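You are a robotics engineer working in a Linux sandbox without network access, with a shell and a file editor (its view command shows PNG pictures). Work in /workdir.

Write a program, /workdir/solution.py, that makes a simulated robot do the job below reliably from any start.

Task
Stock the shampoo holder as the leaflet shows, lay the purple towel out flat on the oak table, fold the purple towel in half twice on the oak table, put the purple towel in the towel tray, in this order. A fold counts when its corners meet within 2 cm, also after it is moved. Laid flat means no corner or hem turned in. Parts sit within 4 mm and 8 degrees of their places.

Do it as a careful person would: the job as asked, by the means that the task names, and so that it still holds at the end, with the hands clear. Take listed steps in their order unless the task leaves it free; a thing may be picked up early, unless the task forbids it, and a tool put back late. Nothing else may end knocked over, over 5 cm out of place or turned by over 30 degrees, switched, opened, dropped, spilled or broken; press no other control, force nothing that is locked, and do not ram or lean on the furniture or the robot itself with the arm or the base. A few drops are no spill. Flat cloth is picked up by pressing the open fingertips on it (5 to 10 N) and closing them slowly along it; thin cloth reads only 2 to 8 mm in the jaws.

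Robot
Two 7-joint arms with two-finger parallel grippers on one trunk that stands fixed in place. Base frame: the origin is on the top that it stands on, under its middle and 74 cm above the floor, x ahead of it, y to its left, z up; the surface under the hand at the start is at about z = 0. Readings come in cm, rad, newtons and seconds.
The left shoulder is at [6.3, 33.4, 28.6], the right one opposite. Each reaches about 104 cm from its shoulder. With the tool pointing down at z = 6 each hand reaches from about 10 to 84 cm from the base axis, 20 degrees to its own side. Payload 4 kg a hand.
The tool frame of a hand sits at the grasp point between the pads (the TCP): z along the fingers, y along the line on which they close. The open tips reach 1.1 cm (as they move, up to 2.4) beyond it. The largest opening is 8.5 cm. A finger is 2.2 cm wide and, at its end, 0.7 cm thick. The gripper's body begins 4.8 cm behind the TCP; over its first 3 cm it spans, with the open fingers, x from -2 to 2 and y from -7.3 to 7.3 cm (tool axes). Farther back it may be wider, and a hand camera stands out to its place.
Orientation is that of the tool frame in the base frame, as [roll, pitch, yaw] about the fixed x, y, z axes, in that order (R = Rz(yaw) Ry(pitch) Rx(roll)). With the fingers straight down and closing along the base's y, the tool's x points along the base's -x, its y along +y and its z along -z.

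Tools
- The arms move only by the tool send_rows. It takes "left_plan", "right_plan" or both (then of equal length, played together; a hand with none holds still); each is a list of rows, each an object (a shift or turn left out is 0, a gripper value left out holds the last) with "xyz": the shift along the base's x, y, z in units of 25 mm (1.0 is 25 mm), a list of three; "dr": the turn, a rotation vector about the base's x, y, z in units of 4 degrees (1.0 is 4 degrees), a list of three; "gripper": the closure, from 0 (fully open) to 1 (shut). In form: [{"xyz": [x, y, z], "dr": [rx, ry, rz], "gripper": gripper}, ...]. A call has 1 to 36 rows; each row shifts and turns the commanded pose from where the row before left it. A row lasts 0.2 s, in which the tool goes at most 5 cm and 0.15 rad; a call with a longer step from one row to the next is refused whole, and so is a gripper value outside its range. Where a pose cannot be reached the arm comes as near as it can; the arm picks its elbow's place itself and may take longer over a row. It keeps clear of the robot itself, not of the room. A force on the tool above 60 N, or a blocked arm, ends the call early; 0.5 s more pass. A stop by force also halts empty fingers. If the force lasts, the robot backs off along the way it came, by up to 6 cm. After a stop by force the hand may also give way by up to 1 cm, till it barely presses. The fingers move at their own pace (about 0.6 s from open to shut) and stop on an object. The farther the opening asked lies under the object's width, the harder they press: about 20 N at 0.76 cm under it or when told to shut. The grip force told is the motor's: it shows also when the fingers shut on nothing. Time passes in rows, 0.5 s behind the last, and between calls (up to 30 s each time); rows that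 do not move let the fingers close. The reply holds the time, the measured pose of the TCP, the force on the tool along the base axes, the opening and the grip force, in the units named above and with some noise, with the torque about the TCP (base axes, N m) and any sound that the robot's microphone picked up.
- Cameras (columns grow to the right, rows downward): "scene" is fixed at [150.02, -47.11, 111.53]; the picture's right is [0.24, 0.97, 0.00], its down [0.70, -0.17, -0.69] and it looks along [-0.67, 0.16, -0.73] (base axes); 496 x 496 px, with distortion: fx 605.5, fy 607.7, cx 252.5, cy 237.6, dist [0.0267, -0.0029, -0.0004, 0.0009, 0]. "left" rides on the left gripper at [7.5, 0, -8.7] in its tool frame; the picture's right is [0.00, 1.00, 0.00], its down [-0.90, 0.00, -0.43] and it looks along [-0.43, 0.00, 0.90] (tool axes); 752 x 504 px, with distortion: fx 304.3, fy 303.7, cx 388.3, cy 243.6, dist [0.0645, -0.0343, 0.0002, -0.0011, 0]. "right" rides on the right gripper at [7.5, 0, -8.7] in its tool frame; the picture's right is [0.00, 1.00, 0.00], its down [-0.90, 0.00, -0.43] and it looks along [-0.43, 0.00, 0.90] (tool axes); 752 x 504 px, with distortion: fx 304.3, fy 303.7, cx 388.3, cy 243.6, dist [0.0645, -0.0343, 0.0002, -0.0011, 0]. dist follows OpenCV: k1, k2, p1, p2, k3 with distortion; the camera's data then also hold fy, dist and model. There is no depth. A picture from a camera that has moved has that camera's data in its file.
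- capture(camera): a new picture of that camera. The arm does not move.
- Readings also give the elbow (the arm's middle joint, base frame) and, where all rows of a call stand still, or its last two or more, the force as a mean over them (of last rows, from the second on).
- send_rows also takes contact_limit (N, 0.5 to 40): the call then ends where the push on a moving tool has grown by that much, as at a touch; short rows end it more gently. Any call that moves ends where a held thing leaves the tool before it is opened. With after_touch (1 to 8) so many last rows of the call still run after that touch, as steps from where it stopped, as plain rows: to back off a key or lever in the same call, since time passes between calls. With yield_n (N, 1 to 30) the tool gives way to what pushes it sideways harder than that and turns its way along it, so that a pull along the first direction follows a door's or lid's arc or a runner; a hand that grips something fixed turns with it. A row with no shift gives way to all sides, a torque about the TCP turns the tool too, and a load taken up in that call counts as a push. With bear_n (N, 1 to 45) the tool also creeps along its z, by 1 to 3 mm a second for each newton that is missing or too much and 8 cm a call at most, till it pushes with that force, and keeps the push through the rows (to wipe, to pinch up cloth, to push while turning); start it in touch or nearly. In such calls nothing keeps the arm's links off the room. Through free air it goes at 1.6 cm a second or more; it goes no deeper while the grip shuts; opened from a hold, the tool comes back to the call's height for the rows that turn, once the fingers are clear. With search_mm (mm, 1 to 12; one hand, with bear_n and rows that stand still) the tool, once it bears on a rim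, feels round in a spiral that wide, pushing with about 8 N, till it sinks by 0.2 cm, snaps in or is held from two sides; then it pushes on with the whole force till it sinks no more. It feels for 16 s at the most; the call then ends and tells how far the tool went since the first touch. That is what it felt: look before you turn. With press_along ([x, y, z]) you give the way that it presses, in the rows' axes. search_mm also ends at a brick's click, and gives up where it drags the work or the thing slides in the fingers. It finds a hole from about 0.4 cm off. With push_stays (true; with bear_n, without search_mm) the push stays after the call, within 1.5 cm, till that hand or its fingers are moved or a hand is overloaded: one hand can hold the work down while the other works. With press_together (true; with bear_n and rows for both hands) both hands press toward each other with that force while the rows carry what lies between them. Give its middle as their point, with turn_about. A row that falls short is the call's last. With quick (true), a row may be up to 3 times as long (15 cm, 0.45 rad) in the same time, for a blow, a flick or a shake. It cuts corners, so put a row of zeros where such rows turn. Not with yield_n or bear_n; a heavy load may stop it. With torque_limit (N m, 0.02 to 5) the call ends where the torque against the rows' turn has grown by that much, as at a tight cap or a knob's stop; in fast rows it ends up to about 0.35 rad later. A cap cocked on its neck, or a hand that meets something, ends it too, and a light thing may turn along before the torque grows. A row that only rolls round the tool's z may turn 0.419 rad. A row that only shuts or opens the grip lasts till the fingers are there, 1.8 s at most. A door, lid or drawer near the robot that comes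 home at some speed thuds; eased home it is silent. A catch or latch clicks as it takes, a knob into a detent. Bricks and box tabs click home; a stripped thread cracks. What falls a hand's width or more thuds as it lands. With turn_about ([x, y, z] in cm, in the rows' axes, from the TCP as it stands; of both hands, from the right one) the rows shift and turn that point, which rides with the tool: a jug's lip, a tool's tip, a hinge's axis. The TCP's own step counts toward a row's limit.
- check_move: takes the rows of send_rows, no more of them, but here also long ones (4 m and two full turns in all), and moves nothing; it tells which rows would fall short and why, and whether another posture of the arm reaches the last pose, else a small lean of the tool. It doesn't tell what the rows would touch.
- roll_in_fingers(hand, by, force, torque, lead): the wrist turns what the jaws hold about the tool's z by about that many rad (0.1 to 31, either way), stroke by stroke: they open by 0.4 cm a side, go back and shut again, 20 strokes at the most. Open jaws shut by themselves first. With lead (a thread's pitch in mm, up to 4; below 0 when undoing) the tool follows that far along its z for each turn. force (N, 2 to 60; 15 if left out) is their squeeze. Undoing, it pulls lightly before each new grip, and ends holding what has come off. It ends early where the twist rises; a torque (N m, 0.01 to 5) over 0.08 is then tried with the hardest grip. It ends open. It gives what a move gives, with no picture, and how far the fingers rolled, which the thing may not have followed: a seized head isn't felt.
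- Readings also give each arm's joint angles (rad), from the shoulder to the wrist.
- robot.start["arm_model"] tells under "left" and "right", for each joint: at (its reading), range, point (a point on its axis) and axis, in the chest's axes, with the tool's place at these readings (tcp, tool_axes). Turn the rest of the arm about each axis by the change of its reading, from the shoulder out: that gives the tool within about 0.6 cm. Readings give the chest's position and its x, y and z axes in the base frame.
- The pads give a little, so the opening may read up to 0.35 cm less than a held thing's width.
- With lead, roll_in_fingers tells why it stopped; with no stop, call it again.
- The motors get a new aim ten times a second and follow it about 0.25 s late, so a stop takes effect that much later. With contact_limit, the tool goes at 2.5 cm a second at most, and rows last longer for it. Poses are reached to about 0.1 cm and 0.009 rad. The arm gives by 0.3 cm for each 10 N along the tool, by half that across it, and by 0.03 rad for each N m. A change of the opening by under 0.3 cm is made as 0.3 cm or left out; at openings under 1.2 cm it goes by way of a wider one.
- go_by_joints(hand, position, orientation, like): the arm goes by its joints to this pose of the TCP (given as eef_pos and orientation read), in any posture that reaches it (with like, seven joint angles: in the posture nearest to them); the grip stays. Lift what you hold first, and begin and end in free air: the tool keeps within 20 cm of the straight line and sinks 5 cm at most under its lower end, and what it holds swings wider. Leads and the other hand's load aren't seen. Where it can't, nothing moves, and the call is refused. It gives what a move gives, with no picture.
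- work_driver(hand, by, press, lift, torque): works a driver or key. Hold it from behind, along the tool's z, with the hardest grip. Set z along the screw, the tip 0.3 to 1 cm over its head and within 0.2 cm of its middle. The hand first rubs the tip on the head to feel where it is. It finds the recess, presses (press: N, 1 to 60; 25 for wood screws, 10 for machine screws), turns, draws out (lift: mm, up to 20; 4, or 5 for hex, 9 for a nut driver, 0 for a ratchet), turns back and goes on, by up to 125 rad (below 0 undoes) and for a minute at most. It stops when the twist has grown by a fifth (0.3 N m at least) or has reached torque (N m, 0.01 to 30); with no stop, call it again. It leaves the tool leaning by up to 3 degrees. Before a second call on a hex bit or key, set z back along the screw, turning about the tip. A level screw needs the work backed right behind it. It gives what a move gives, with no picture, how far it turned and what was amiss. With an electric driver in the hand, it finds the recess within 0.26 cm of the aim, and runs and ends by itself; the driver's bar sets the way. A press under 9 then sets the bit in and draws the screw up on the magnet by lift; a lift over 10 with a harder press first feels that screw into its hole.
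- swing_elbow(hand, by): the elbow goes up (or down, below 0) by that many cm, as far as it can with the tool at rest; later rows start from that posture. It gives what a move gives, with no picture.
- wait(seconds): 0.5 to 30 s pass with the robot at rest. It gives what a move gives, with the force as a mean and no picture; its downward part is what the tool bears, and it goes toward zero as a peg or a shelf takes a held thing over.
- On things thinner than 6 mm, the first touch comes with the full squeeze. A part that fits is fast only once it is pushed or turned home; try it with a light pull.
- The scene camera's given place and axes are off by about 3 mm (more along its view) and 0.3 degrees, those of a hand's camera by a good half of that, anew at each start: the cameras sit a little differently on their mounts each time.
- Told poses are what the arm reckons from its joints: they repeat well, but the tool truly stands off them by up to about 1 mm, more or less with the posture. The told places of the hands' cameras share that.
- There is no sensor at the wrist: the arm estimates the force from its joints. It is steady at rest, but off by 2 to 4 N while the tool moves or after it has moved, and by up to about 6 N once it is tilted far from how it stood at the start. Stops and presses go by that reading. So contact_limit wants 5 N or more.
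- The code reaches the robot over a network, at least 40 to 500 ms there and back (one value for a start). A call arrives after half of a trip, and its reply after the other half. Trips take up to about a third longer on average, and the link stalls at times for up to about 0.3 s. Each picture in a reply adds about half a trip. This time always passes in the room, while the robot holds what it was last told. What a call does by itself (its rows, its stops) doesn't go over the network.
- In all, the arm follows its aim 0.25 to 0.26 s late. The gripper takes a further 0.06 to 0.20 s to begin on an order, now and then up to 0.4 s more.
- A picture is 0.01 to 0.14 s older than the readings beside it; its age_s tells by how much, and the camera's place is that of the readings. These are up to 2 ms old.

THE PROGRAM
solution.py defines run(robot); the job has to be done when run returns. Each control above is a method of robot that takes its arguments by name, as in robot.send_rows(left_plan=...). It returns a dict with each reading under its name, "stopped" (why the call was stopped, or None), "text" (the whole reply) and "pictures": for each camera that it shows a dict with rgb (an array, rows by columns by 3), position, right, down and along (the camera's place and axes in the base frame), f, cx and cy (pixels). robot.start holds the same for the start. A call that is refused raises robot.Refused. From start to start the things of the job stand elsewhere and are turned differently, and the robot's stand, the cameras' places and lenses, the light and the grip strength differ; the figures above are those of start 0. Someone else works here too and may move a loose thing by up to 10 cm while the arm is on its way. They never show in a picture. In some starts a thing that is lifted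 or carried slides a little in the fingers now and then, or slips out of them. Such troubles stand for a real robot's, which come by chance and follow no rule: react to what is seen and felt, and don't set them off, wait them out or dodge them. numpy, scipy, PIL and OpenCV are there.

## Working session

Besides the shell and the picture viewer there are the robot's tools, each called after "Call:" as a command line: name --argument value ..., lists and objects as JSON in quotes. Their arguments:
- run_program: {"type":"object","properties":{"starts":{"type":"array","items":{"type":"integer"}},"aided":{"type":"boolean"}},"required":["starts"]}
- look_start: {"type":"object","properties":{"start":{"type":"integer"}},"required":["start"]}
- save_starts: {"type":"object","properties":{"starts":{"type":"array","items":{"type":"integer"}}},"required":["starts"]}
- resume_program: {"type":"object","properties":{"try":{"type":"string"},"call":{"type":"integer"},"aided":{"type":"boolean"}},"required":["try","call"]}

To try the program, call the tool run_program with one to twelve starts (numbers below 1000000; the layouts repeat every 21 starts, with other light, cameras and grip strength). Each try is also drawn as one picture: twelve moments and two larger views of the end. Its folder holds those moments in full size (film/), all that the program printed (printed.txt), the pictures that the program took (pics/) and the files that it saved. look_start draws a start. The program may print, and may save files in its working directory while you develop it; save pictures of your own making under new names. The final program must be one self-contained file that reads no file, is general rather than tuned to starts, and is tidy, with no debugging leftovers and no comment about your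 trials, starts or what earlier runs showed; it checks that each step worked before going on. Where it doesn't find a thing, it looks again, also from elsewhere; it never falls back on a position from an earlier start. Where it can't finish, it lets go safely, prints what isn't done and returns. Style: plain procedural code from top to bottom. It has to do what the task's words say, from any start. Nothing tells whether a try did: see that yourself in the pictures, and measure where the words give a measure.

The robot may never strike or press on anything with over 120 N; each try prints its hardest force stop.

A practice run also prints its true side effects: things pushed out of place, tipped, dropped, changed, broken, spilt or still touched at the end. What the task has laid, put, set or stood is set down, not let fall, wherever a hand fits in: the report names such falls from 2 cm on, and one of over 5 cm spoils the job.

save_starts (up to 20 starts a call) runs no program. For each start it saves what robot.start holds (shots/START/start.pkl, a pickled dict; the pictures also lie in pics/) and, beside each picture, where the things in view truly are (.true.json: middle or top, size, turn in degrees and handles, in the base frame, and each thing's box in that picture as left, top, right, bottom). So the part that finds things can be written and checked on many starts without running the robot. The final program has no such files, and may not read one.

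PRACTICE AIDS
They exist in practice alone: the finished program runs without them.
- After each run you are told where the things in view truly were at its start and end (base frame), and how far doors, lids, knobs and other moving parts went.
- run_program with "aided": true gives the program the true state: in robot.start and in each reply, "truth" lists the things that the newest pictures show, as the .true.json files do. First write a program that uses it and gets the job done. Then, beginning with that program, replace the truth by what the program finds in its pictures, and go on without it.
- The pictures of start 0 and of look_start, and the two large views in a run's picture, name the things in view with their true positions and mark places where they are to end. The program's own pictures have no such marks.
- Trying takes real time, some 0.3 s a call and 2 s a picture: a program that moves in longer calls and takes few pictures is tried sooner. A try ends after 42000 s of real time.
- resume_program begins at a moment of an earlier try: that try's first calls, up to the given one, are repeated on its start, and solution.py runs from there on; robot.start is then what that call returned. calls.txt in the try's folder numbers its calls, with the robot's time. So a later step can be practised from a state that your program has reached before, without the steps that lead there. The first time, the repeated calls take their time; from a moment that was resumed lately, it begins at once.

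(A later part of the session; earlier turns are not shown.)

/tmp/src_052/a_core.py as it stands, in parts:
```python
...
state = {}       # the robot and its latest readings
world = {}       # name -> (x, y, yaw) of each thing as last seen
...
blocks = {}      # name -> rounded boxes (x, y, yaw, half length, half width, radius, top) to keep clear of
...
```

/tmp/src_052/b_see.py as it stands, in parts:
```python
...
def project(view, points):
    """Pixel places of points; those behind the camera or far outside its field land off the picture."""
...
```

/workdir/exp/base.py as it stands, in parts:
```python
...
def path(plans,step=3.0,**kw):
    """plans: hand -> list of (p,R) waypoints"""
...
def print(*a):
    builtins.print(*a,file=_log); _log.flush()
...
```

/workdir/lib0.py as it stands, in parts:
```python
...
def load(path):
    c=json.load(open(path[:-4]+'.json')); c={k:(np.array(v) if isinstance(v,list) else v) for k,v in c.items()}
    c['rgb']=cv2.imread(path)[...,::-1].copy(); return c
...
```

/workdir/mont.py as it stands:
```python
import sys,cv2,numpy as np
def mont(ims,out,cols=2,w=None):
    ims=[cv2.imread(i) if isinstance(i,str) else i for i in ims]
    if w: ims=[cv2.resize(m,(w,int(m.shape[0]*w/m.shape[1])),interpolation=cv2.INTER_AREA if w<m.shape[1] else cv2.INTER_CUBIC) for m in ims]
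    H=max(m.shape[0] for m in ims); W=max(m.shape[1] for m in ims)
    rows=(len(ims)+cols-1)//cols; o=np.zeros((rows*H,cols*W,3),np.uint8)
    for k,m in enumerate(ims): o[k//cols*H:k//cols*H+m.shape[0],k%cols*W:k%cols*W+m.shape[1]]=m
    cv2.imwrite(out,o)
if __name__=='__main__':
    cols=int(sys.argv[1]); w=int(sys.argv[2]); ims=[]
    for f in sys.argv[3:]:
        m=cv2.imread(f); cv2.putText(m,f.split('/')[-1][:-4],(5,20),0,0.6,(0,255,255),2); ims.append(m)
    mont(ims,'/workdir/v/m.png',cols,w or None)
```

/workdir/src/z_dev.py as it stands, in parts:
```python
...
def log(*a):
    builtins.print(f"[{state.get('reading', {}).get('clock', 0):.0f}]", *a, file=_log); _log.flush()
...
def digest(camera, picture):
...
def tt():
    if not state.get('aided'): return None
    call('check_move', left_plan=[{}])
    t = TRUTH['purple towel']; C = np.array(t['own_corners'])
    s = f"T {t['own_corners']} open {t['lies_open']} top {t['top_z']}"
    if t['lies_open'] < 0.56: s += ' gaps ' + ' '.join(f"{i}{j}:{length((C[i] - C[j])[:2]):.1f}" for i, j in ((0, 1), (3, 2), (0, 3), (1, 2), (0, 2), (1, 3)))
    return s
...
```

```bash
cd /workdir && for s in 10 2 0 5; do echo "== $s"; grep -E "^\[[0-9]+\] (towel|TROUBLE|drag|flat\?|FOLD)" runs/053_start$s/log.txt | cut -c1-200 | sed 's/own//' | head -32; done
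```

```text
== 10
[65] towel [62.42, 3.76, 2.93] [30.07, 17.01] area 0.306 1 T [[68.3, 3.8, 0.3], [71.1, -4.7, 3.2], [68.5, -5.1, 4.4], [47.8, 8.6, 0.7]] open 0.29 top 5.8 gaps 01:8.9 32:24.8 03:21.1 12:2.6 02:8.9 13:2
[65] drag -33.7
[100] towel [33.79, 32.0, 1.82] [44.9, 20.23] area 0.529 2 T [[30.7, 25.4, 0.3], [41.2, 10.9, 0.6], [25.1, 33.1, 0.5], [36.3, 56.0, 0.3]] open 0.52 top 4.0 gaps 01:17.9 32:25.5 03:31.1 12:27.4 02:9.5 
[153] towel [36.81, 30.47, 1.43] [46.85, 19.27] area 0.445 1 T [[38.9, 16.1, 0.8], [24.9, 8.3, 0.3], [36.3, 28.5, 1.7], [45.1, 52.5, 1.5]] open 0.44 top 3.6 gaps 01:16.0 32:25.6 03:36.9 12:23.2 02:12.
[202] towel [37.96, 30.78, 1.46] [45.89, 14.11] area 0.323 1 T [[42.6, 17.5, 0.3], [41.2, 8.1, 2.2], [43.3, 42.3, 0.3], [46.4, 52.9, 1.3]] open 0.33 top 5.1 gaps 01:9.5 32:11.0 03:35.6 12:34.3 02:24.8
[202] drag -23.6
[233] towel [35.33, 33.84, 1.59] [43.81, 15.58] area 0.461 1 T [[32.2, 46.2, 0.3], [27.1, 52.5, 1.9], [34.6, 14.5, 0.3], [39.1, 12.1, 0.5]] open 0.45 top 3.9 gaps 01:8.1 32:5.1 03:34.8 12:38.7 02:31.8
[233] drag -33.8
[266] towel [30.53, 31.95, 1.27] [48.45, 18.96] area 0.554 1 T [[33.5, 41.1, 0.5], [32.7, 56.3, 0.8], [32.8, 24.0, 0.3], [30.2, 6.9, 0.3]] open 0.54 top 3.3 gaps 01:15.2 32:17.3 03:34.4 12:32.3 02:17.
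[321] towel [40.32, 29.35, 1.55] [44.95, 19.73] area 0.659 2 T [[39.5, 48.9, 0.3], [32.5, 52.1, 0.3], [29.8, 8.5, 0.3], [49.5, 13.7, 0.3]] open 0.65 top 2.6
[321] drag -43.0
[357] towel [34.14, 32.17, 1.65] [46.68, 13.35] area 0.426 1 T [[36.8, 9.1, 0.7], [29.8, 31.8, 0.3], [35.9, 55.8, 0.3], [37.5, 40.0, 0.3]] open 0.43 top 4.5 gaps 01:23.8 32:15.9 03:30.9 12:24.8 02:46.
[409] towel [39.18, 33.57, 1.19] [46.08, 25.33] area 0.662 1 T [[41.4, 8.7, 2.8], [19.4, 19.0, 0.4], [36.9, 58.8, 0.6], [34.4, 50.5, 0.9]] open 0.65 top 3.2
[409] drag -151.2
[439] towel [32.37, 30.8, 1.4] [50.22, 19.05] area 0.579 1 T [[28.4, 5.9, 0.3], [31.4, 23.3, 0.3], [33.3, 55.9, 1.3], [34.0, 37.1, 0.3]] open 0.57 top 3.3
[439] drag -49.4
[469] towel [29.28, 31.54, 1.48] [50.63, 20.78] area 0.669 1 T [[24.0, 6.4, 0.3], [31.7, 23.7, 0.3], [34.4, 56.2, 1.3], [36.1, 38.1, 0.3]] open 0.66 top 2.0
[518] towel [33.84, 31.43, 1.45] [46.34, 23.71] area 0.563 1 T [[42.3, 7.7, 0.3], [20.9, 19.9, 0.6], [47.2, 52.3, 2.2], [23.1, 45.4, 0.3]] open 0.56 top 3.9
[573] towel [35.01, 33.36, 1.43] [46.04, 20.2] area 0.45 1 T [[37.9, 10.0, 0.3], [28.6, 29.8, 0.5], [29.9, 57.4, 0.3], [45.7, 52.3, 3.3]] open 0.45 top 3.5 gaps 01:21.9 32:16.6 03:43.0 12:27.6 02:48.1
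[628] towel [38.19, 29.98, 1.46] [46.73, 15.16] area 0.3 1 T [[39.6, 6.4, 0.4], [29.6, 26.7, 0.5], [46.1, 52.3, 1.3], [43.3, 46.8, 0.3]] open 0.3 top 4.2 gaps 01:22.6 32:6.2 03:40.6 12:30.5 02:46.4 13
[628] drag -59.3
[658] towel [35.87, 32.44, 1.42] [44.4, 19.66] area 0.487 1 T [[43.1, 36.1, 0.3], [35.4, 54.5, 0.6], [38.3, 24.0, 0.3], [23.0, 14.8, 1.4]] open 0.48 top 4.5 gaps 01:19.9 32:17.9 03:29.3 12:30.6 02:13.
[658] drag -64.6
[692] towel [33.79, 32.08, 1.63] [49.02, 16.49] area 0.511 1 T [[37.6, 34.9, 0.3], [25.3, 55.5, 1.8], [35.1, 22.3, 0.3], [28.2, 7.3, 0.9]] open 0.5 top 3.4 gaps 01:24.0 32:16.5 03:29.2 12:34.6 02:12.8
[692] drag -52.9
== 2
[66] towel [57.54, 18.05, 2.96] [29.71, 18.03] area 0.301 1 T [[63.6, 16.7, 0.3], [65.7, 8.3, 2.5], [63.6, 8.0, 3.9], [42.9, 22.4, 0.7]] open 0.29 top 6.6 gaps 01:8.7 32:25.2 03:21.5 12:2.1 02:8.7 13:
[66] drag -35.7
[102] towel [32.9, 41.76, 1.72] [45.69, 20.15] area 0.546 1 T [[35.5, 39.8, 0.3], [34.1, 22.7, 0.6], [30.6, 51.9, 0.3], [31.7, 65.0, 0.3]] open 0.53 top 3.6 gaps 01:17.2 32:13.1 03:25.5 12:29.4 02:13.
[165] towel [31.52, 37.73, 1.58] [51.35, 21.52] area 0.552 1 T [[37.1, 30.2, 2.5], [23.5, 12.7, 1.8], [42.1, 50.5, 0.3], [21.4, 62.6, 2.6]] open 0.55 top 4.2 gaps 01:22.2 32:24.0 03:36.0 12:42.1 02:20
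[232] towel [30.57, 41.37, 1.6] [40.55, 27.32] area 0.913 1 T [[17.1, 24.2, 0.3], [38.0, 25.1, 0.5], [41.7, 62.2, 0.3], [16.3, 60.8, 0.6]] open 0.89 top 2.8
[289] towel [32.37, 40.57, 1.57] [40.65, 27.42] area 0.929 1 T [[18.4, 23.4, 0.3], [41.2, 20.7, 0.5], [45.0, 60.8, 0.3], [18.7, 60.5, 0.7]] open 0.9 top 3.1
[320] TROUBLE the towel slipped
[337] towel [47.36, 51.48, 1.73] [28.24, 13.96] area 0.267 1 T [[42.3, 38.7, 2.2], [55.6, 41.2, 2.0], [51.4, 57.3, 3.9], [50.3, 61.6, 0.6]] open 0.26 top 6.9 gaps 01:13.5 32:4.4 03:24.3 12:16.6 02:20.
[337] drag -49.7
[375] towel [31.14, 40.46, 1.44] [47.71, 15.24] area 0.487 1 T [[32.6, 36.2, 0.3], [28.6, 16.8, 1.0], [31.8, 55.7, 0.3], [35.4, 60.8, 0.3]] open 0.47 top 3.6 gaps 01:19.8 32:6.2 03:24.8 12:39.0 02:19.
[436] towel [28.13, 41.57, 1.71] [44.87, 25.95] area 0.765 1 T [[43.4, 22.7, 0.3], [18.7, 18.8, 2.7], [28.7, 60.0, 0.8], [34.7, 65.3, 0.5]] open 0.75 top 3.1
[495] towel [31.81, 39.74, 1.54] [44.62, 26.32] area 0.941 1 T [[18.0, 18.9, 1.4], [39.0, 18.2, 0.3], [45.3, 61.3, 0.3], [19.0, 61.9, 0.6]] open 0.92 top 2.2
[495] drag -148.5
[531] towel [31.61, 40.61, 1.45] [49.54, 19.13] area 0.613 1 T [[35.6, 28.8, 0.3], [29.2, 16.0, 0.6], [31.5, 54.0, 0.3], [31.7, 65.7, 0.4]] open 0.61 top 3.3
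[531] drag -22.6
[567] towel [30.42, 40.58, 1.6] [47.06, 15.63] area 0.471 1 T [[34.5, 25.0, 0.9], [27.6, 16.9, 0.5], [28.4, 50.5, 0.9], [31.2, 64.5, 0.3]] open 0.46 top 3.6 gaps 01:10.6 32:14.3 03:39.6 12:33.6 02:26.
[624] towel [25.17, 37.53, 1.24] [44.21, 26.0] area 0.64 1 T [[33.3, 22.1, 0.6], [25.7, 14.0, 0.6], [43.9, 53.2, 0.3], [19.4, 62.0, 0.3]] open 0.63 top 2.6
[624] drag -59.3
[661] towel [30.53, 39.46, 1.57] [49.76, 18.27] area 0.55 1 T [[32.4, 14.5, 0.3], [25.8, 33.7, 0.3], [32.3, 64.6, 0.3], [33.5, 45.7, 0.3]] open 0.54 top 3.2 gaps 01:20.3 32:18.9 03:31.2 12:31.6 02:50.
[661] drag -60.5
[697] towel [29.76, 47.96, 0.58] [26.87, 23.99] area 0.407 1 T [[28.1, 33.8, 1.2], [39.7, 50.4, 0.5], [31.7, 47.0, 0.3], [24.8, 30.8, 0.8]] open 0.4 top 3.9 gaps 01:20.3 32:17.6 03:4.5 12:8.7 02:13.7 
[697] drag -22.4
== 0
[69] towel [27.52, -12.03, 0.68] [30.13, 17.93] area 0.318 1 T [[32.3, -7.9, 0.3], [40.0, -11.4, 2.7], [38.8, -13.5, 4.5], [15.0, -20.2, 0.8]] open 0.31 top 6.4 gaps 01:8.5 32:24.7 03:21.2 12:2.4 02:8
[69] drag -37.8
[126] towel [27.6, -3.22, 0.48] [41.79, 26.35] area 0.523 1 T [[47.4, -7.9, 0.3], [41.3, 12.2, 3.4], [36.1, -13.7, 0.9], [14.9, -24.2, 0.3]] open 0.5 top 3.8 gaps 01:21.0 32:23.7 03:36.4 12:26.4 02:12
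[192] towel [32.02, -7.93, 0.82] [41.55, 26.69] area 0.897 1 T [[55.9, -1.7, 0.7], [36.5, 16.0, 0.4], [12.0, -11.1, 2.2], [26.6, -30.3, 0.3]] open 0.88 top 3.0
[244] towel [31.3, -9.19, 0.81] [43.02, 26.94] area 0.964 1 T [[36.9, 15.4, 0.4], [55.3, -3.5, 0.3], [29.7, -29.6, 0.3], [14.3, -14.8, 0.3]] open 0.94 top 2.5
[292] towel [30.62, -8.87, 0.79] [43.55, 26.88] area 0.971 1 T [[36.6, 15.9, 0.4], [55.1, -3.1, 0.3], [29.3, -28.2, 0.3], [9.7, -14.5, 0.3]] open 0.94 top 2.4
[292] flat? [[40.39, 26.5], [42.29, 25.23]] -0.86 [0.95, 0.79, 0.77, 0.67]
[346] towel [31.67, -8.72, 0.82] [44.07, 26.88] area 0.977 2 T [[55.6, -2.0, 1.5], [40.9, 10.7, 0.3], [8.1, -15.9, 0.3], [26.5, -33.3, 1.3]] open 0.95 top 2.2
[346] flat? [[43.4, 22.9], [44.34, 25.47]] -0.59 [0.94, 0.84, 0.8, 0.79]
[406] towel [31.06, -7.84, 0.84] [44.21, 27.13] area 1.016 2 T [[55.3, -0.6, 0.9], [36.0, 17.5, 0.3], [7.2, -15.3, 0.3], [26.7, -32.5, 1.0]] open 0.99 top 1.2
[406] flat? [[43.57, 26.26], [43.97, 26.37]] 0.37 [0.91, 0.89, 0.87, 0.82]
[452] towel [26.51, -2.58, 0.83] [44.6, 13.68] area 0.512 1 T [[37.1, 16.8, 1.0], [36.4, 17.1, 0.3], [7.5, -15.6, 0.3], [7.5, -14.4, 2.0]] open 0.52 top 2.0 gaps 01:0.8 32:1.2 03:43.0 12:43.6 02:43.9 
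[478] TROUBLE a layer was left behind
[490] towel [26.19, -3.43, 0.83] [44.98, 13.89] area 0.524 1 T [[36.7, 16.7, 1.0], [36.0, 17.0, 0.3], [7.3, -15.2, 0.3], [7.3, -13.6, 1.4]] open 0.52 top 1.9 gaps 01:0.8 32:1.6 03:42.2 12:43.1 02:43.4
[490] drag -30.1
[542] towel [30.45, -7.4, 0.64] [44.68, 14.81] area 0.413 1 T [[45.7, 8.4, 1.0], [43.0, 9.7, 0.3], [17.9, -21.0, 0.3], [17.7, -10.9, 0.7]] open 0.41 top 3.6 gaps 01:3.0 32:10.1 03:34.0 12:39.7 02:40.5
[597] towel [34.94, -12.74, 0.87] [44.68, 14.64] area 0.52 2 T [[45.8, 6.8, 0.9], [42.7, 7.9, 0.3], [17.7, -26.9, 0.3], [18.0, -22.8, 1.0]] open 0.5 top 3.0 gaps 01:3.3 32:4.1 03:40.6 12:42.8 02:43.9 
[647] towel [35.39, -9.93, 0.57] [44.06, 26.52] area 0.738 1 T [[45.4, 6.5, 0.9], [47.9, 11.7, 0.3], [10.7, -10.2, 0.3], [24.5, -31.2, 3.0]] open 0.73 top 3.1
[696] towel [31.85, -8.21, 0.79] [43.94, 27.26] area 1.016 1 T [[38.1, 16.7, 0.3], [56.4, -2.3, 1.2], [25.8, -32.3, 1.2], [7.9, -14.6, 0.3]] open 0.99 top 1.5
[696] flat? [[43.32, 26.8], [43.82, 25.38]] 0.57 [0.93, 0.89, 0.89, 0.88]
[747] towel [37.12, -12.64, 0.8] [44.37, 13.86] area 0.512 2 T [[56.8, -1.2, 2.0], [56.3, -2.0, 0.9], [26.3, -32.7, 0.9], [26.8, -32.0, 2.3]] open 0.51 top 2.3 gaps 01:0.9 32:0.9 03:43.0 12:42.9 02:43
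[789] towel [44.69, -4.6, 0.79] [22.52, 13.51] area 0.257 1 T [[57.1, -1.6, 0.8], [56.4, -2.2, 0.3], [55.9, -2.6, 2.1], [56.9, -1.7, 1.4]] open 0.27 top 3.6 gaps 01:0.9 32:1.3 03:0.2 12:0.6 02:1.6 13:
[789] FOLD {"v2": 4.5, "w": [0.77], "ways": [[0.7036, 0.7106], [0.7106, -0.7036]], "C": [[[56.4, -2.3, 1.2], [38.1, 16.7, 0.3], [7.9, -14.6, 0.3], [25.8, -32.3, 1.2]], [[56.3, -2.0, 0.9], [56.8, -1.2,
[876] towel [19.92, 21.04, 0.73] [22.42, 14.21] area 0.258 1 T [[28.2, 20.4, 0.7], [27.4, 19.7, 1.0], [30.8, 21.6, 3.7], [31.7, 23.1, 1.5]] open 0.25 top 5.0 gaps 01:1.1 32:1.7 03:4.4 12:3.9 02:2.9 13
[902] towel [16.21, 17.06, 0.67] [21.34, 14.63] area 0.254 1 T [[28.1, 19.1, 0.9], [26.9, 18.6, 0.7], [27.1, 16.8, 2.6], [28.4, 18.7, 1.5]] open 0.25 top 5.2 gaps 01:1.3 32:2.3 03:0.5 12:1.8 02:2.5 13
== 5
[73] towel [36.8, -20.09, 1.16] [29.19, 16.73] area 0.302 4 T [[39.0, -14.9, 0.3], [48.2, -14.0, 1.9], [47.4, -15.5, 5.0], [30.4, -33.6, 0.8]] open 0.3 top 6.1 gaps 01:9.2 32:24.8 03:20.6 12:1.7 02:8.
[73] drag -36.2
[126] towel [31.85, -9.4, 0.9] [46.81, 16.73] area 0.487 1 T [[39.9, -0.1, 0.3], [44.3, 11.0, 0.6], [28.1, -14.2, 0.8], [14.4, -25.8, 0.3]] open 0.49 top 4.6 gaps 01:11.9 32:18.0 03:36.2 12:30.0 02:18
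[177] towel [35.82, -10.18, 0.78] [45.37, 17.78] area 0.4 1 T [[48.4, -0.3, 0.3], [46.3, 11.7, 0.6], [31.8, -9.9, 0.3], [24.1, -30.9, 0.3]] open 0.42 top 3.6 gaps 01:12.2 32:22.4 03:39.1 12:26.0 02:19
[177] drag -35.3
[228] towel [34.55, -7.22, 0.59] [42.43, 18.41] area 0.471 1 T [[38.9, -16.1, 0.3], [50.4, 7.4, 1.0], [21.6, -16.6, 0.9], [19.4, -23.2, 0.3]] open 0.48 top 5.7 gaps 01:26.2 32:7.0 03:20.8 12:37.5 02:1
[277] towel [32.79, -8.5, 0.76] [45.06, 22.89] area 0.519 1 T [[36.7, -6.2, 2.6], [56.1, -0.4, 1.0], [15.5, -8.9, 0.5], [25.0, -32.2, 0.3]] open 0.53 top 4.3 gaps 01:20.2 32:25.2 03:28.5 12:41.5 02:21
[277] drag -33.8
[327] towel [32.77, -9.39, 0.81] [48.67, 14.2] area 0.439 1 T [[48.3, 10.0, 0.3], [42.0, -9.5, 0.3], [13.8, -25.3, 0.3], [24.5, -15.3, 0.5]] open 0.46 top 4.1 gaps 01:20.5 32:14.6 03:34.7 12:32.3 02:4
[327] drag -42.6
[374] towel [30.45, -6.71, 0.87] [43.41, 17.65] area 0.442 1 T [[50.9, 4.5, 0.3], [35.8, 5.5, 0.3], [14.4, -22.2, 0.3], [29.1, -10.5, 0.3]] open 0.46 top 3.7 gaps 01:15.1 32:18.8 03:26.5 12:35.0 02:45
[436] towel [34.29, -9.55, 0.65] [44.28, 26.26] area 0.938 1 T [[44.9, 13.1, 0.9], [47.4, -2.0, 1.0], [24.9, -33.5, 1.4], [9.8, -12.1, 0.3]] open 0.93 top 2.4
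[483] towel [32.29, -8.68, 0.75] [44.42, 26.82] area 0.99 1 T [[57.1, -4.3, 1.1], [41.5, 12.3, 0.3], [7.5, -14.2, 0.3], [25.3, -33.6, 1.4]] open 0.98 top 3.0
[483] flat? [[43.4, 23.32], [44.61, 26.3]] -0.49 [0.95, 0.9, 0.84, 0.67]
[535] towel [31.8, -8.76, 0.75] [43.53, 26.87] area 1.002 1 T [[56.9, -4.0, 0.8], [39.4, 15.1, 0.3], [7.2, -14.2, 0.3], [25.6, -33.3, 0.8]] open 1.0 top 1.2
[535] flat? [[42.76, 26.01], [43.55, 26.4]] -0.79 [0.92, 0.92, 0.9, 0.8]
[588] towel [36.57, -13.36, 0.77] [44.41, 13.36] area 0.49 1 T [[56.9, -3.6, 0.8], [57.1, -2.9, 1.9], [26.2, -32.6, 2.2], [25.1, -33.1, 0.5]] open 0.51 top 2.4 gaps 01:0.7 32:1.2 03:43.4 12:42.9 02:42
[631] towel [44.49, -5.8, 0.75] [22.06, 13.68] area 0.248 1 T [[56.9, -3.9, 0.3], [57.3, -3.4, 1.0], [56.5, -2.4, 1.5], [55.7, -3.8, 2.2]] open 0.27 top 3.3 gaps 01:0.6 32:1.6 03:1.2 12:1.3 02:1.6 13:
[631] FOLD {"v2": 6.7, "w": [0.99], "ways": [[0.7326, 0.6807], [0.6807, -0.7326]], "C": [[[56.9, -4.0, 0.8], [39.4, 15.1, 0.3], [7.2, -14.2, 0.3], [25.6, -33.3, 0.8]], [[56.9, -3.6, 0.8], [57.1, -2.9,
[724] towel [12.0, 13.93, 0.85] [20.38, 13.96] area 0.231 1 T [[3.3, 14.5, 0.7], [2.3, 12.8, 1.2], [1.7, 11.4, 2.8], [2.7, 12.0, 5.2]] open 0.24 top 6.1 gaps 01:2.0 32:1.2 03:2.6 12:1.5 02:3.5 13:0.9
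[767] towel [15.91, 16.39, 0.78] [21.41, 14.65] area 0.247 2 T [[3.6, 14.8, 0.9], [3.4, 13.6, 1.6], [4.6, 12.9, 2.1], [5.9, 14.4, 3.1]] open 0.25 top 4.1 gaps 01:1.2 32:2.0 03:2.3 12:1.4 02:2.1 13:2.6
```

```bash
cd /workdir && cat > fb.py <<'E'
import sys,re,glob,json,numpy as np,collections
rows=[]
for d in sorted(sum([glob.glob(f'runs/{r}*') for r in sys.argv[1:]],[])):
    cur=None; ep=[]
    for l in open(d+'/log.txt'):
        m=re.match(r'\[(\d+)\] towel .* area ([\d.]+) \d+ T (\[\[.*?\]\]) open ([\d.]+) top ([\d.]+)',l)
        if m:
            new=dict(t=int(m[1]),area=float(m[2]),C=np.array(json.loads(m[3])),open=float(m[4]),pins=[],tr=[],act=False,run=d[5:])
            if cur and cur['act']: cur['after']=new; rows.append(cur)
            cur=new
        elif cur:
            m=re.match(r'\[\d+\] pinch (\w+) (\[.*?\]) (\[.*?\])',l)
            if m: cur['pins'].append((np.array(json.loads(m[2])),np.array(json.loads(m[3]))))
            if '] tips' in l: cur['act']=True; cur['tips']=eval(l.split('tips ')[1])
            if '] drag' in l: cur['drag']=True
            if 'TROUBLE' in l: cur['tr'].append(l.split('TROUBLE ')[1].strip())
stat=collections.defaultdict(list)
for r in rows:
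    if r['tr']: key='trouble '+r['tr'][0][:30]
    else:
        ids=[]
        for e,i in r['pins']:
            d=np.linalg.norm(r['C'][:,:2]-e,axis=1); ids.append((d.argmin(),d.min()))
        ok=[d<4.5 for _,d in ids]
        if len(ids)==1: key='drag '+('corner' if ok[0] else 'other')
        elif len(ids)==2:
            if all(ok):
                a,b=sorted(i for i,_ in ids); key='pair '+{(0,1):'short',(2,3):'short',(0,3):'long',(1,2):'long'}.get((a,b),'diag')
            else: key=f'pair {sum(ok)} corner'
        else: key='none'
    r['key']=key; b='<.4' if r['area']<.4 else '<.6' if r['area']<.6 else '<.85' if r['area']<.85 else '>.85'
    stat[key,b].append(r['after']['area'])
for k in sorted(stat): print(f'{k[0]:40s}{k[1]:5s} n={len(stat[k]):3d} mean {np.mean(stat[k]):.2f} ',' '.join(f'{a*100:.0f}' for a in sorted(stat[k]))[:150])
E
python3 fb.py 029 033 053; ls runs | cut -c1-3 | uniq -c | awk '$1>2' | tr '\n' ' '
```

```text
drag corner                             <.4   n= 65 mean 0.51  27 32 33 38 40 41 41 41 42 43 43 43 44 45 46 46 46 46 47 48 48 49 49 49 49 50 50 50 50 51 51 51 51 51 51 52 52 53 53 54 54 55 55 55 55 56 56 56 57 57 
drag corner                             <.6   n= 22 mean 0.51  38 39 44 44 44 45 46 47 47 47 51 52 52 52 54 55 55 57 57 58 62 67
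drag corner                             <.85  n=  9 mean 0.51  39 43 44 47 49 55 58 59 65
drag corner                             >.85  n=  3 mean 0.55  45 59 61
drag other                              <.4   n= 39 mean 0.35  23 24 24 25 25 26 26 26 28 28 28 29 29 30 30 30 31 31 32 33 33 34 34 34 36 37 38 38 39 39 43 46 47 48 48 49 49 50 53
drag other                              <.6   n=  3 mean 0.43  41 41 47
pair 0 corner                           <.6   n=  2 mean 0.60  55 66
pair 0 corner                           <.85  n=  1 mean 0.62  62
pair 1 corner                           <.6   n= 52 mean 0.65  30 38 40 40 43 44 46 49 52 53 53 54 55 57 57 60 62 62 62 63 63 64 65 65 65 65 66 66 67 68 69 69 71 71 72 72 74 74 74 75 76 76 80 82 84 84 86 86 86 87 
pair 1 corner                           <.85  n= 15 mean 0.66  44 45 56 57 58 63 63 65 68 69 70 74 82 82 88
pair 1 corner                           >.85  n=  2 mean 0.75  62 89
pair diag                               <.6   n= 19 mean 0.52  32 34 38 39 39 40 52 52 53 54 55 57 58 60 61 62 63 64 70
pair diag                               <.85  n=  4 mean 0.53  44 54 56 57
pair long                               <.6   n= 22 mean 0.75  38 39 40 44 45 45 45 52 70 82 90 90 91 92 96 97 98 99 101 101 101 102
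pair long                               <.85  n= 29 mean 0.97  44 85 90 91 94 96 96 97 98 99 100 100 100 100 100 100 100 101 101 101 101 101 101 101 102 102 102 103 103
pair long                               >.85  n= 23 mean 0.99  91 93 93 95 96 97 98 99 99 99 99 99 100 100 101 101 101 101 102 102 102 102 103
trouble the right hand did not arrive   <.85  n=  2 mean 0.49  39 59
trouble the right hand has no free way  <.6   n=  1 mean 0.44  44
trouble the towel is not in the finger  <.4   n=  1 mean 0.34  34
trouble the towel is not in the finger  <.85  n=  2 mean 0.65  64 65
trouble the towel is not where it was   <.4   n=  2 mean 0.39  39 39
trouble the towel is not where it was   <.6   n=  5 mean 0.44  44 44 44 44 44
trouble the towel is not where it was   >.85  n=  1 mean 1.00  100
trouble the towel slipped               >.85  n=  1 mean 0.27  27
      4 006      11 019       4 020      10 021       4 022       6 023       4 024      12 026      12 027      12 028      12 029      12 033      12 053 
```

```bash
cd /workdir && cat >> fb.py <<'E'
print()
nx=collections.defaultdict(collections.Counter)
for r in rows:
    a=r['after']
    if 'key' in a: nx[r['key']+('/L' if a['area']>.6 else '/S')][a['key'][:13]+('+' if a['after']['area']>.85 else '')]+=1
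for k in sorted(nx):
    if 'trouble' not in k: print(k,dict(nx[k]))
print()
for r in rows:
    if r['key'].startswith('pair') and r['area']<.6 and r['key'][5] in 'ld':
        P=[e for e,_ in r['pins']]; T=r['tips']
        t=[min(T,key=lambda t:np.linalg.norm(np.array(t[1])-p)) for p in P]
        print(r['key'],r['run'],r['t'],'a %.2f -> %.2f'%(r['area'],r['after']['area']),'gap %.1f'%np.linalg.norm(np.array(t[0][1])-t[1][1]),[x[0] for x in t],'near others',[round(float(np.sort(np.linalg.norm(r['C'][:,:2]-p,axis=1))[1]),0) for p in P])
E
python3 fb.py 029 033 053 | tail -n 58
```

```text
trouble the towel is not where it was   <.4   n=  2 mean 0.39  39 39
trouble the towel is not where it was   <.6   n=  5 mean 0.44  44 44 44 44 44
trouble the towel is not where it was   >.85  n=  1 mean 1.00  100
trouble the towel slipped               >.85  n=  1 mean 0.27  27

drag corner/L {'pair 0 corner': 1, 'pair 1 corner': 4, 'pair diag': 2, 'pair 1 corner+': 1, 'pair long+': 2, 'drag corner': 1}
drag corner/S {'pair 1 corner': 38, 'trouble the t': 1, 'drag other': 5, 'drag corner': 16, 'pair diag': 6, 'pair long+': 6, 'pair long': 2, 'pair 0 corner': 2, 'pair 1 corner+': 5}
drag other/S {'drag other': 18, 'drag corner': 9, 'trouble the t': 2, 'pair diag': 5, 'pair 1 corner': 4, 'pair long+': 1}
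pair 0 corner/L {'pair long+': 1, 'drag corner': 1}
pair 0 corner/S {'pair diag': 1}
pair 1 corner/L {'pair diag': 2, 'pair long+': 28, 'drag corner': 8, 'pair 1 corner': 7, 'pair 1 corner+': 1, 'trouble the t': 1, 'trouble the r': 1}
pair 1 corner/S {'drag corner': 7, 'pair long+': 3, 'trouble the t': 1, 'pair 1 corner+': 1, 'pair 1 corner': 2, 'pair diag': 3, 'pair long': 2}
pair diag/L {'pair 1 corner': 2, 'trouble the t': 1, 'pair long': 1, 'pair long+': 1}
pair diag/S {'pair long+': 1, 'drag corner': 7, 'pair long': 5, 'drag other': 2, 'pair 1 corner': 1}
pair long/L {'pair long+': 19, 'pair 1 corner': 2, 'trouble the t+': 1, 'trouble the t': 1, 'drag corner': 2}
pair long/S {'pair long': 1, 'drag corner': 3, 'drag other': 1, 'pair diag': 3, 'pair 1 corner': 1}

pair long 029_start1 648 a 0.44 -> 1.01 gap 43.0 [0.86, 0.51] near others [6.0, 11.0]
pair long 029_start10 296 a 0.57 -> 1.02 gap 43.4 [0.55, 0.54] near others [20.0, 24.0]
pair long 029_start10 712 a 0.46 -> 0.92 gap 35.2 [0.93, 0.9] near others [16.0, 9.0]
pair diag 029_start11 104 a 0.43 -> 0.61 gap 44.3 [0.94, 0.67] near others [15.0, 17.0]
pair diag 029_start11 284 a 0.44 -> 0.39 gap 43.7 [0.26, 0.6] near others [15.0, 24.0]
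pair diag 029_start12 492 a 0.43 -> 0.58 gap 47.4 [0.3, 0.9] near others [16.0, 17.0]
pair long 029_start12 548 a 0.58 -> 0.44 gap 41.8 [0.39, 0.92] near others [20.0, 23.0]
pair long 029_start12 605 a 0.44 -> 0.52 gap 42.3 [0.34, 0.8] near others [19.0, 21.0]
pair long 029_start15 366 a 0.47 -> 0.99 gap 40.4 [0.71, 0.55] near others [18.0, 17.0]
pair long 029_start15 726 a 0.49 -> 0.96 gap 41.5 [0.89, 0.93] near others [24.0, 9.0]
pair long 029_start19 464 a 0.41 -> 0.69 gap 35.3 [0.73, 0.84] near others [23.0, 9.0]
pair diag 029_start2 462 a 0.43 -> 0.70 gap 39.2 [0.64, 0.85] near others [2.0, 9.0]
pair diag 029_start22 221 a 0.43 -> 0.38 gap 41.5 [0.29, 0.3] near others [17.0, 21.0]
pair diag 029_start22 693 a 0.47 -> 0.64 gap 38.1 [0.89, 0.71] near others [11.0, 4.0]
pair diag 029_start6 734 a 0.53 -> 0.62 gap 43.8 [0.93, 0.6] near others [17.0, 19.0]
pair diag 029_start8 398 a 0.55 -> 0.52 gap 38.1 [0.89, 0.93] near others [7.0, 9.0]
pair long 029_start8 578 a 0.49 -> 1.01 gap 43.3 [0.87, 0.88] near others [6.0, 2.0]
pair diag 033_start1 156 a 0.56 -> 0.54 gap 30.4 [0.82, 0.91] near others [15.0, 22.0]
pair long 033_start1 217 a 0.54 -> 0.39 gap 43.7 [0.45, 0.84] near others [24.0, 21.0]
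pair long 033_start1 310 a 0.49 -> 0.90 gap 35.4 [0.91, 0.9] near others [8.0, 22.0]
pair long 033_start17 215 a 0.51 -> 0.40 gap 37.9 [0.85, 0.67] near others [16.0, 19.0]
pair long 033_start2 241 a 0.47 -> 0.97 gap 42.8 [0.33, 0.85] near others [20.0, 7.0]
pair long 033_start4 205 a 0.53 -> 0.45 gap 38.4 [0.29, 0.93] near others [16.0, 19.0]
pair diag 033_start4 260 a 0.45 -> 0.40 gap 43.4 [0.22, 0.29] near others [22.0, 18.0]
pair diag 033_start4 443 a 0.48 -> 0.53 gap 47.1 [0.23, 0.84] near others [13.0, 10.0]
pair diag 033_start6 96 a 0.46 -> 0.60 gap 48.5 [0.2, 0.82] near others [14.0, 16.0]
pair diag 033_start6 213 a 0.44 -> 0.34 gap 41.1 [0.36, 0.32] near others [18.0, 22.0]
pair long 033_start8 652 a 0.50 -> 1.01 gap 40.8 [0.88, 0.34] near others [8.0, 23.0]
pair long 053_start0 126 a 0.52 -> 0.90 gap 37.3 [0.43, 0.9] near others [21.0, 13.0]
pair diag 053_start1 102 a 0.57 -> 0.55 gap 49.1 [0.77, 0.79] near others [18.0, 24.0]
pair long 053_start1 167 a 0.55 -> 0.38 gap 42.5 [0.91, 0.86] near others [25.0, 22.0]
pair long 053_start1 259 a 0.45 -> 0.98 gap 43.0 [0.67, 0.54] near others [16.0, 25.0]
pair diag 053_start10 153 a 0.45 -> 0.32 gap 49.3 [0.36, 0.91] near others [24.0, 15.0]
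pair long 053_start10 518 a 0.56 -> 0.45 gap 42.6 [0.87, 0.48] near others [24.0, 22.0]
pair diag 053_start12 118 a 0.44 -> 0.63 gap 44.9 [0.83, 0.73] near others [16.0, 17.0]
pair long 053_start12 527 a 0.53 -> 0.45 gap 40.8 [0.51, 0.87] near others [23.0, 14.0]
pair diag 053_start12 584 a 0.45 -> 0.39 gap 47.1 [0.17, 0.24] near others [21.0, 20.0]
pair diag 053_start18 662 a 0.47 -> 0.57 gap 39.3 [0.81, 0.41] near others [8.0, 7.0]
pair long 053_start19 202 a 0.44 -> 0.82 gap 40.2 [0.34, 0.94] near others [23.0, 13.0]
pair long 053_start2 165 a 0.55 -> 0.91 gap 39.3 [0.53, 0.9] near others [24.0, 22.0]
pair diag 053_start5 228 a 0.47 -> 0.52 gap 43.6 [0.92, 0.84] near others [6.0, 24.0]
```

```bash
cd /workdir && cat tw.py | head -30; grep -h PICS runs/053_start8/log.txt runs/053_start1/log.txt | head -4 | cut -c1-330
```

```text
# tw.py RUN [first] [count]: outlines at each observation
from dev import *
import re
def tt(): return None
def observations(run):
    L=open(glob.glob(f'runs/{run}*/log.txt')[0]).read().split('\n'); last=[]; out=[]
    for l in L:
        m=re.search(r'shot (\d+) ',l)
        if m: last.append(int(m[1]))
        m=re.match(r'\[(\d+)\] towel .* area [\d.]+ (\d+)( T (\[\[.*\]\]))?',l)
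        if m: out.append((m[1],last[-int(m[2]):],eval(m[4]) if m[4] else None))
    return out
def picture(run,t,ns,C,h=0.4):
    views=[shot(run,n) for n in ns]; ol,_=footprint([without(v,['leaflet']+list(PARTS)) for v in views],world['towel'],h)
    c=box_of(ol)[0][:2]; ax=np.arange(-30,30,0.15); cells=c+np.stack(np.meshgrid(ax,-ax),-1); im=np.zeros((400,400,3),np.uint8)
    for v in views[::-1]:
        px=project(v,at_height(cells,h)).astype(np.float32); w=cv2.remap(v['rgb'][...,::-1],px[...,0],px[...,1],cv2.INTER_LINEAR); u=cv2.remap(v['usable'],px[...,0],px[...,1],cv2.INTER_NEAREST)>0
        im[u]=w[u]
    Q=lambda p:(int((p[0]-c[0]+30)/0.15),int((30-(p[1]-c[1]))/0.15))
    for q in ol[::2]: im[np.clip(Q(q)[1],0,399),np.clip(Q(q)[0],0,399)]=(0,255,255)
    for tp in find_tips(ol): cv2.circle(im,Q(tp[2]),3,(0,0,255),-1); cv2.putText(im,f'{tp[0]*100:.0f}',Q(tp[2]),0,0.55,(0,0,0),2)
    for i,q in enumerate(C or []): cv2.circle(im,Q(q),6,(0,255,0),1); cv2.putText(im,str(i),(Q(q)[0]-16,Q(q)[1]+16),0,0.5,(0,255,0),1)
    cv2.putText(im,f'{run[-3:]} t{t} {area(ol)/TOWEL.prod():.2f}',(3,15),0,0.55,(255,255,255),2)
    return im
if __name__=='__main__':
    ims=[]
    for a in sys.argv[1:]:
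        run,_,sel=a.partition(':'); obs=observations(run)
        obs=[obs[int(i)] for i in sel.split(',')] if sel else obs
        ims+=[picture(run,*o) for o in obs]
[314] PICS {"tag": "table", "corner": [43.01, 59.03], "ways": [[-0.0367, 0.9993], [0.9993, 0.0367]], "lay": [1, 0, 3, 2], "shots": {"45_89": 34, "45_60": 35, "45_33": 36, "0_28": 37, "90_28": 38}, "floor": 0.0}
[387] PICS {"tag": "tray", "corner": [78.33, 33.08], "ways": [[0.999, -0.0444], [-0.0444, -0.999]], "lay": [1, 0, 3, 2], "shots": {"45_89": 43, "45_60": 44, "90_40": 45}, "floor": 0.45}
[430] PICS {"tag": "table", "corner": [22.0, 26.55], "ways": [[-0.0686, -0.9976], [-0.9976, 0.0686]], "lay": [1, 0, 3, 2], "shots": {"45_89": 48, "45_60": 49, "45_33": 50, "0_28": 51}, "floor": 0.0}
[503] PICS {"tag": "tray", "corner": [79.51, 34.03], "ways": [[0.9962, -0.0874], [-0.0874, -0.9962]], "lay": [1, 0, 3, 2], "shots": {"45_89": 56, "45_60": 57, "90_40": 58}, "floor": 0.45}
```

```bash
cd /workdir && cat > cv.py <<'E'
# cv.py RUN tag key : crops round the corner
from dev import *
import json
def pics(pattern):
    for d in sorted(glob.glob(f'runs/{pattern}*')):
        fresh=0
        for l in open(d+'/log.txt'):
            if '] FOLD' in l: fresh=2
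            if '] PICS' in l:
                r=json.loads(l.split('PICS ')[1]); r['run']=d[5:]; r['fresh']=fresh>0; fresh-=1; yield r
def shot2(run,n):
    d=pickle.load(open(f'/workdir/runs/{run}/shot{n:03d}.pkl','rb'))
    d['rgb']=cv2.imdecode(d['png'],1); state.clear(); state.update(d['state']); state['reading']=d['reading']
    world.clear(); world.update(d['world']); blocks.clear(); blocks.update(d['blocks'])
    v=digest(d['name'],d); v['rgb']=d['rgb']; v['T']=d['truth']; return v
COL=[(255,0,0),(0,255,0),(0,255,255),(0,0,255)]
def crop(r,key,half=70,sc=2.5,mark=True):
    v=shot2(r['run'],r['shots'][key]); C=np.array(v['T']['purple towel']['own_corners'])[r['lay']]
    c=project(v,C.mean(0)); im=cv2.getRectSubPix(v['rgb'][...,::-1].copy(),(2*half,2*half),(float(c[0]),float(c[1])))
    im=cv2.resize(np.clip(im*1.5,0,255).astype(np.uint8),None,fx=sc,fy=sc,interpolation=cv2.INTER_CUBIC)
    if mark:
        for p,col in zip(project(v,C),COL): cv2.circle(im,tuple(((p-c+half)*sc).astype(int).tolist()),2,col,-1)
    cv2.putText(im,r['run'][4:]+' '+key,(3,14),0,0.45,(0,0,0),1); return im
if __name__=='__main__':
    ims=[crop(r,k) for r in pics(sys.argv[1]) if r['tag']==sys.argv[2] and r['fresh'] for k in sys.argv[3:] if k in r['shots']]
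    n=4; ims+=[np.zeros_like(ims[0])]*(-len(ims)%n)
    cv2.imwrite('v/m.png',np.vstack([np.hstack(ims[i:i+n]) for i in range(0,len(ims),n)][:4]))
E
python3 cv.py 053 tray 45_89 45_60
```

```text
(no output)
```

View /workdir/v/m.png

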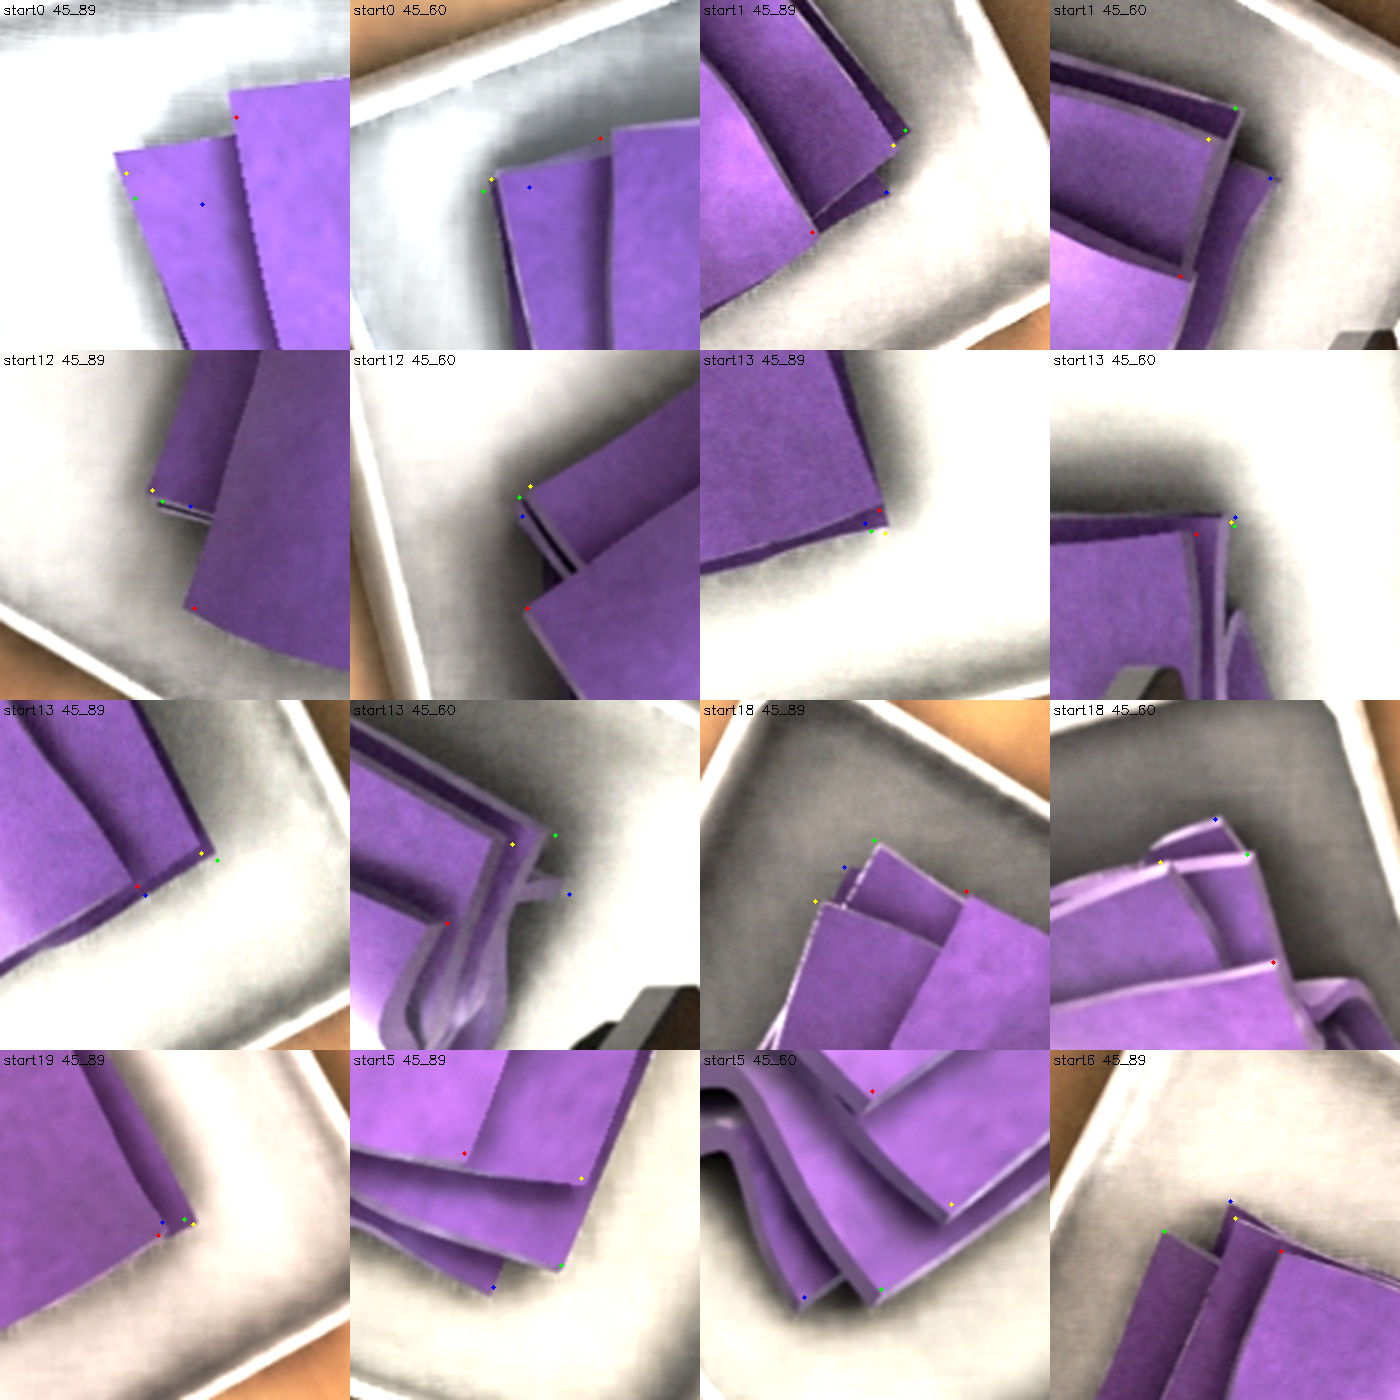

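```bash
cd /workdir && cat > /tmp/w.py <<'E'
import sys; sys.path.insert(0,'/workdir')
from cv import *
ims=[]
for r in pics('053'):
    if r['tag']=='tray' and r['fresh']:
        k=[k for k in ('90_40','45_60','45_89') if k in r['shots']][0]
        v=shot2(r['run'],r['shots'][k]); im=cv2.resize(v['rgb'][...,::-1],(500,335)); cv2.putText(im,r['run'][4:]+' '+k,(3,14),0,0.45,(0,0,0),1); ims.append(im)
n=3; ims+=[np.zeros_like(ims[0])]*(-len(ims)%n)
cv2.imwrite('v/m.png',np.vstack([np.hstack(ims[i:i+n]) for i in range(0,len(ims),n)][:4]))
E
python3 /tmp/w.py
```

```text
(no output)
```

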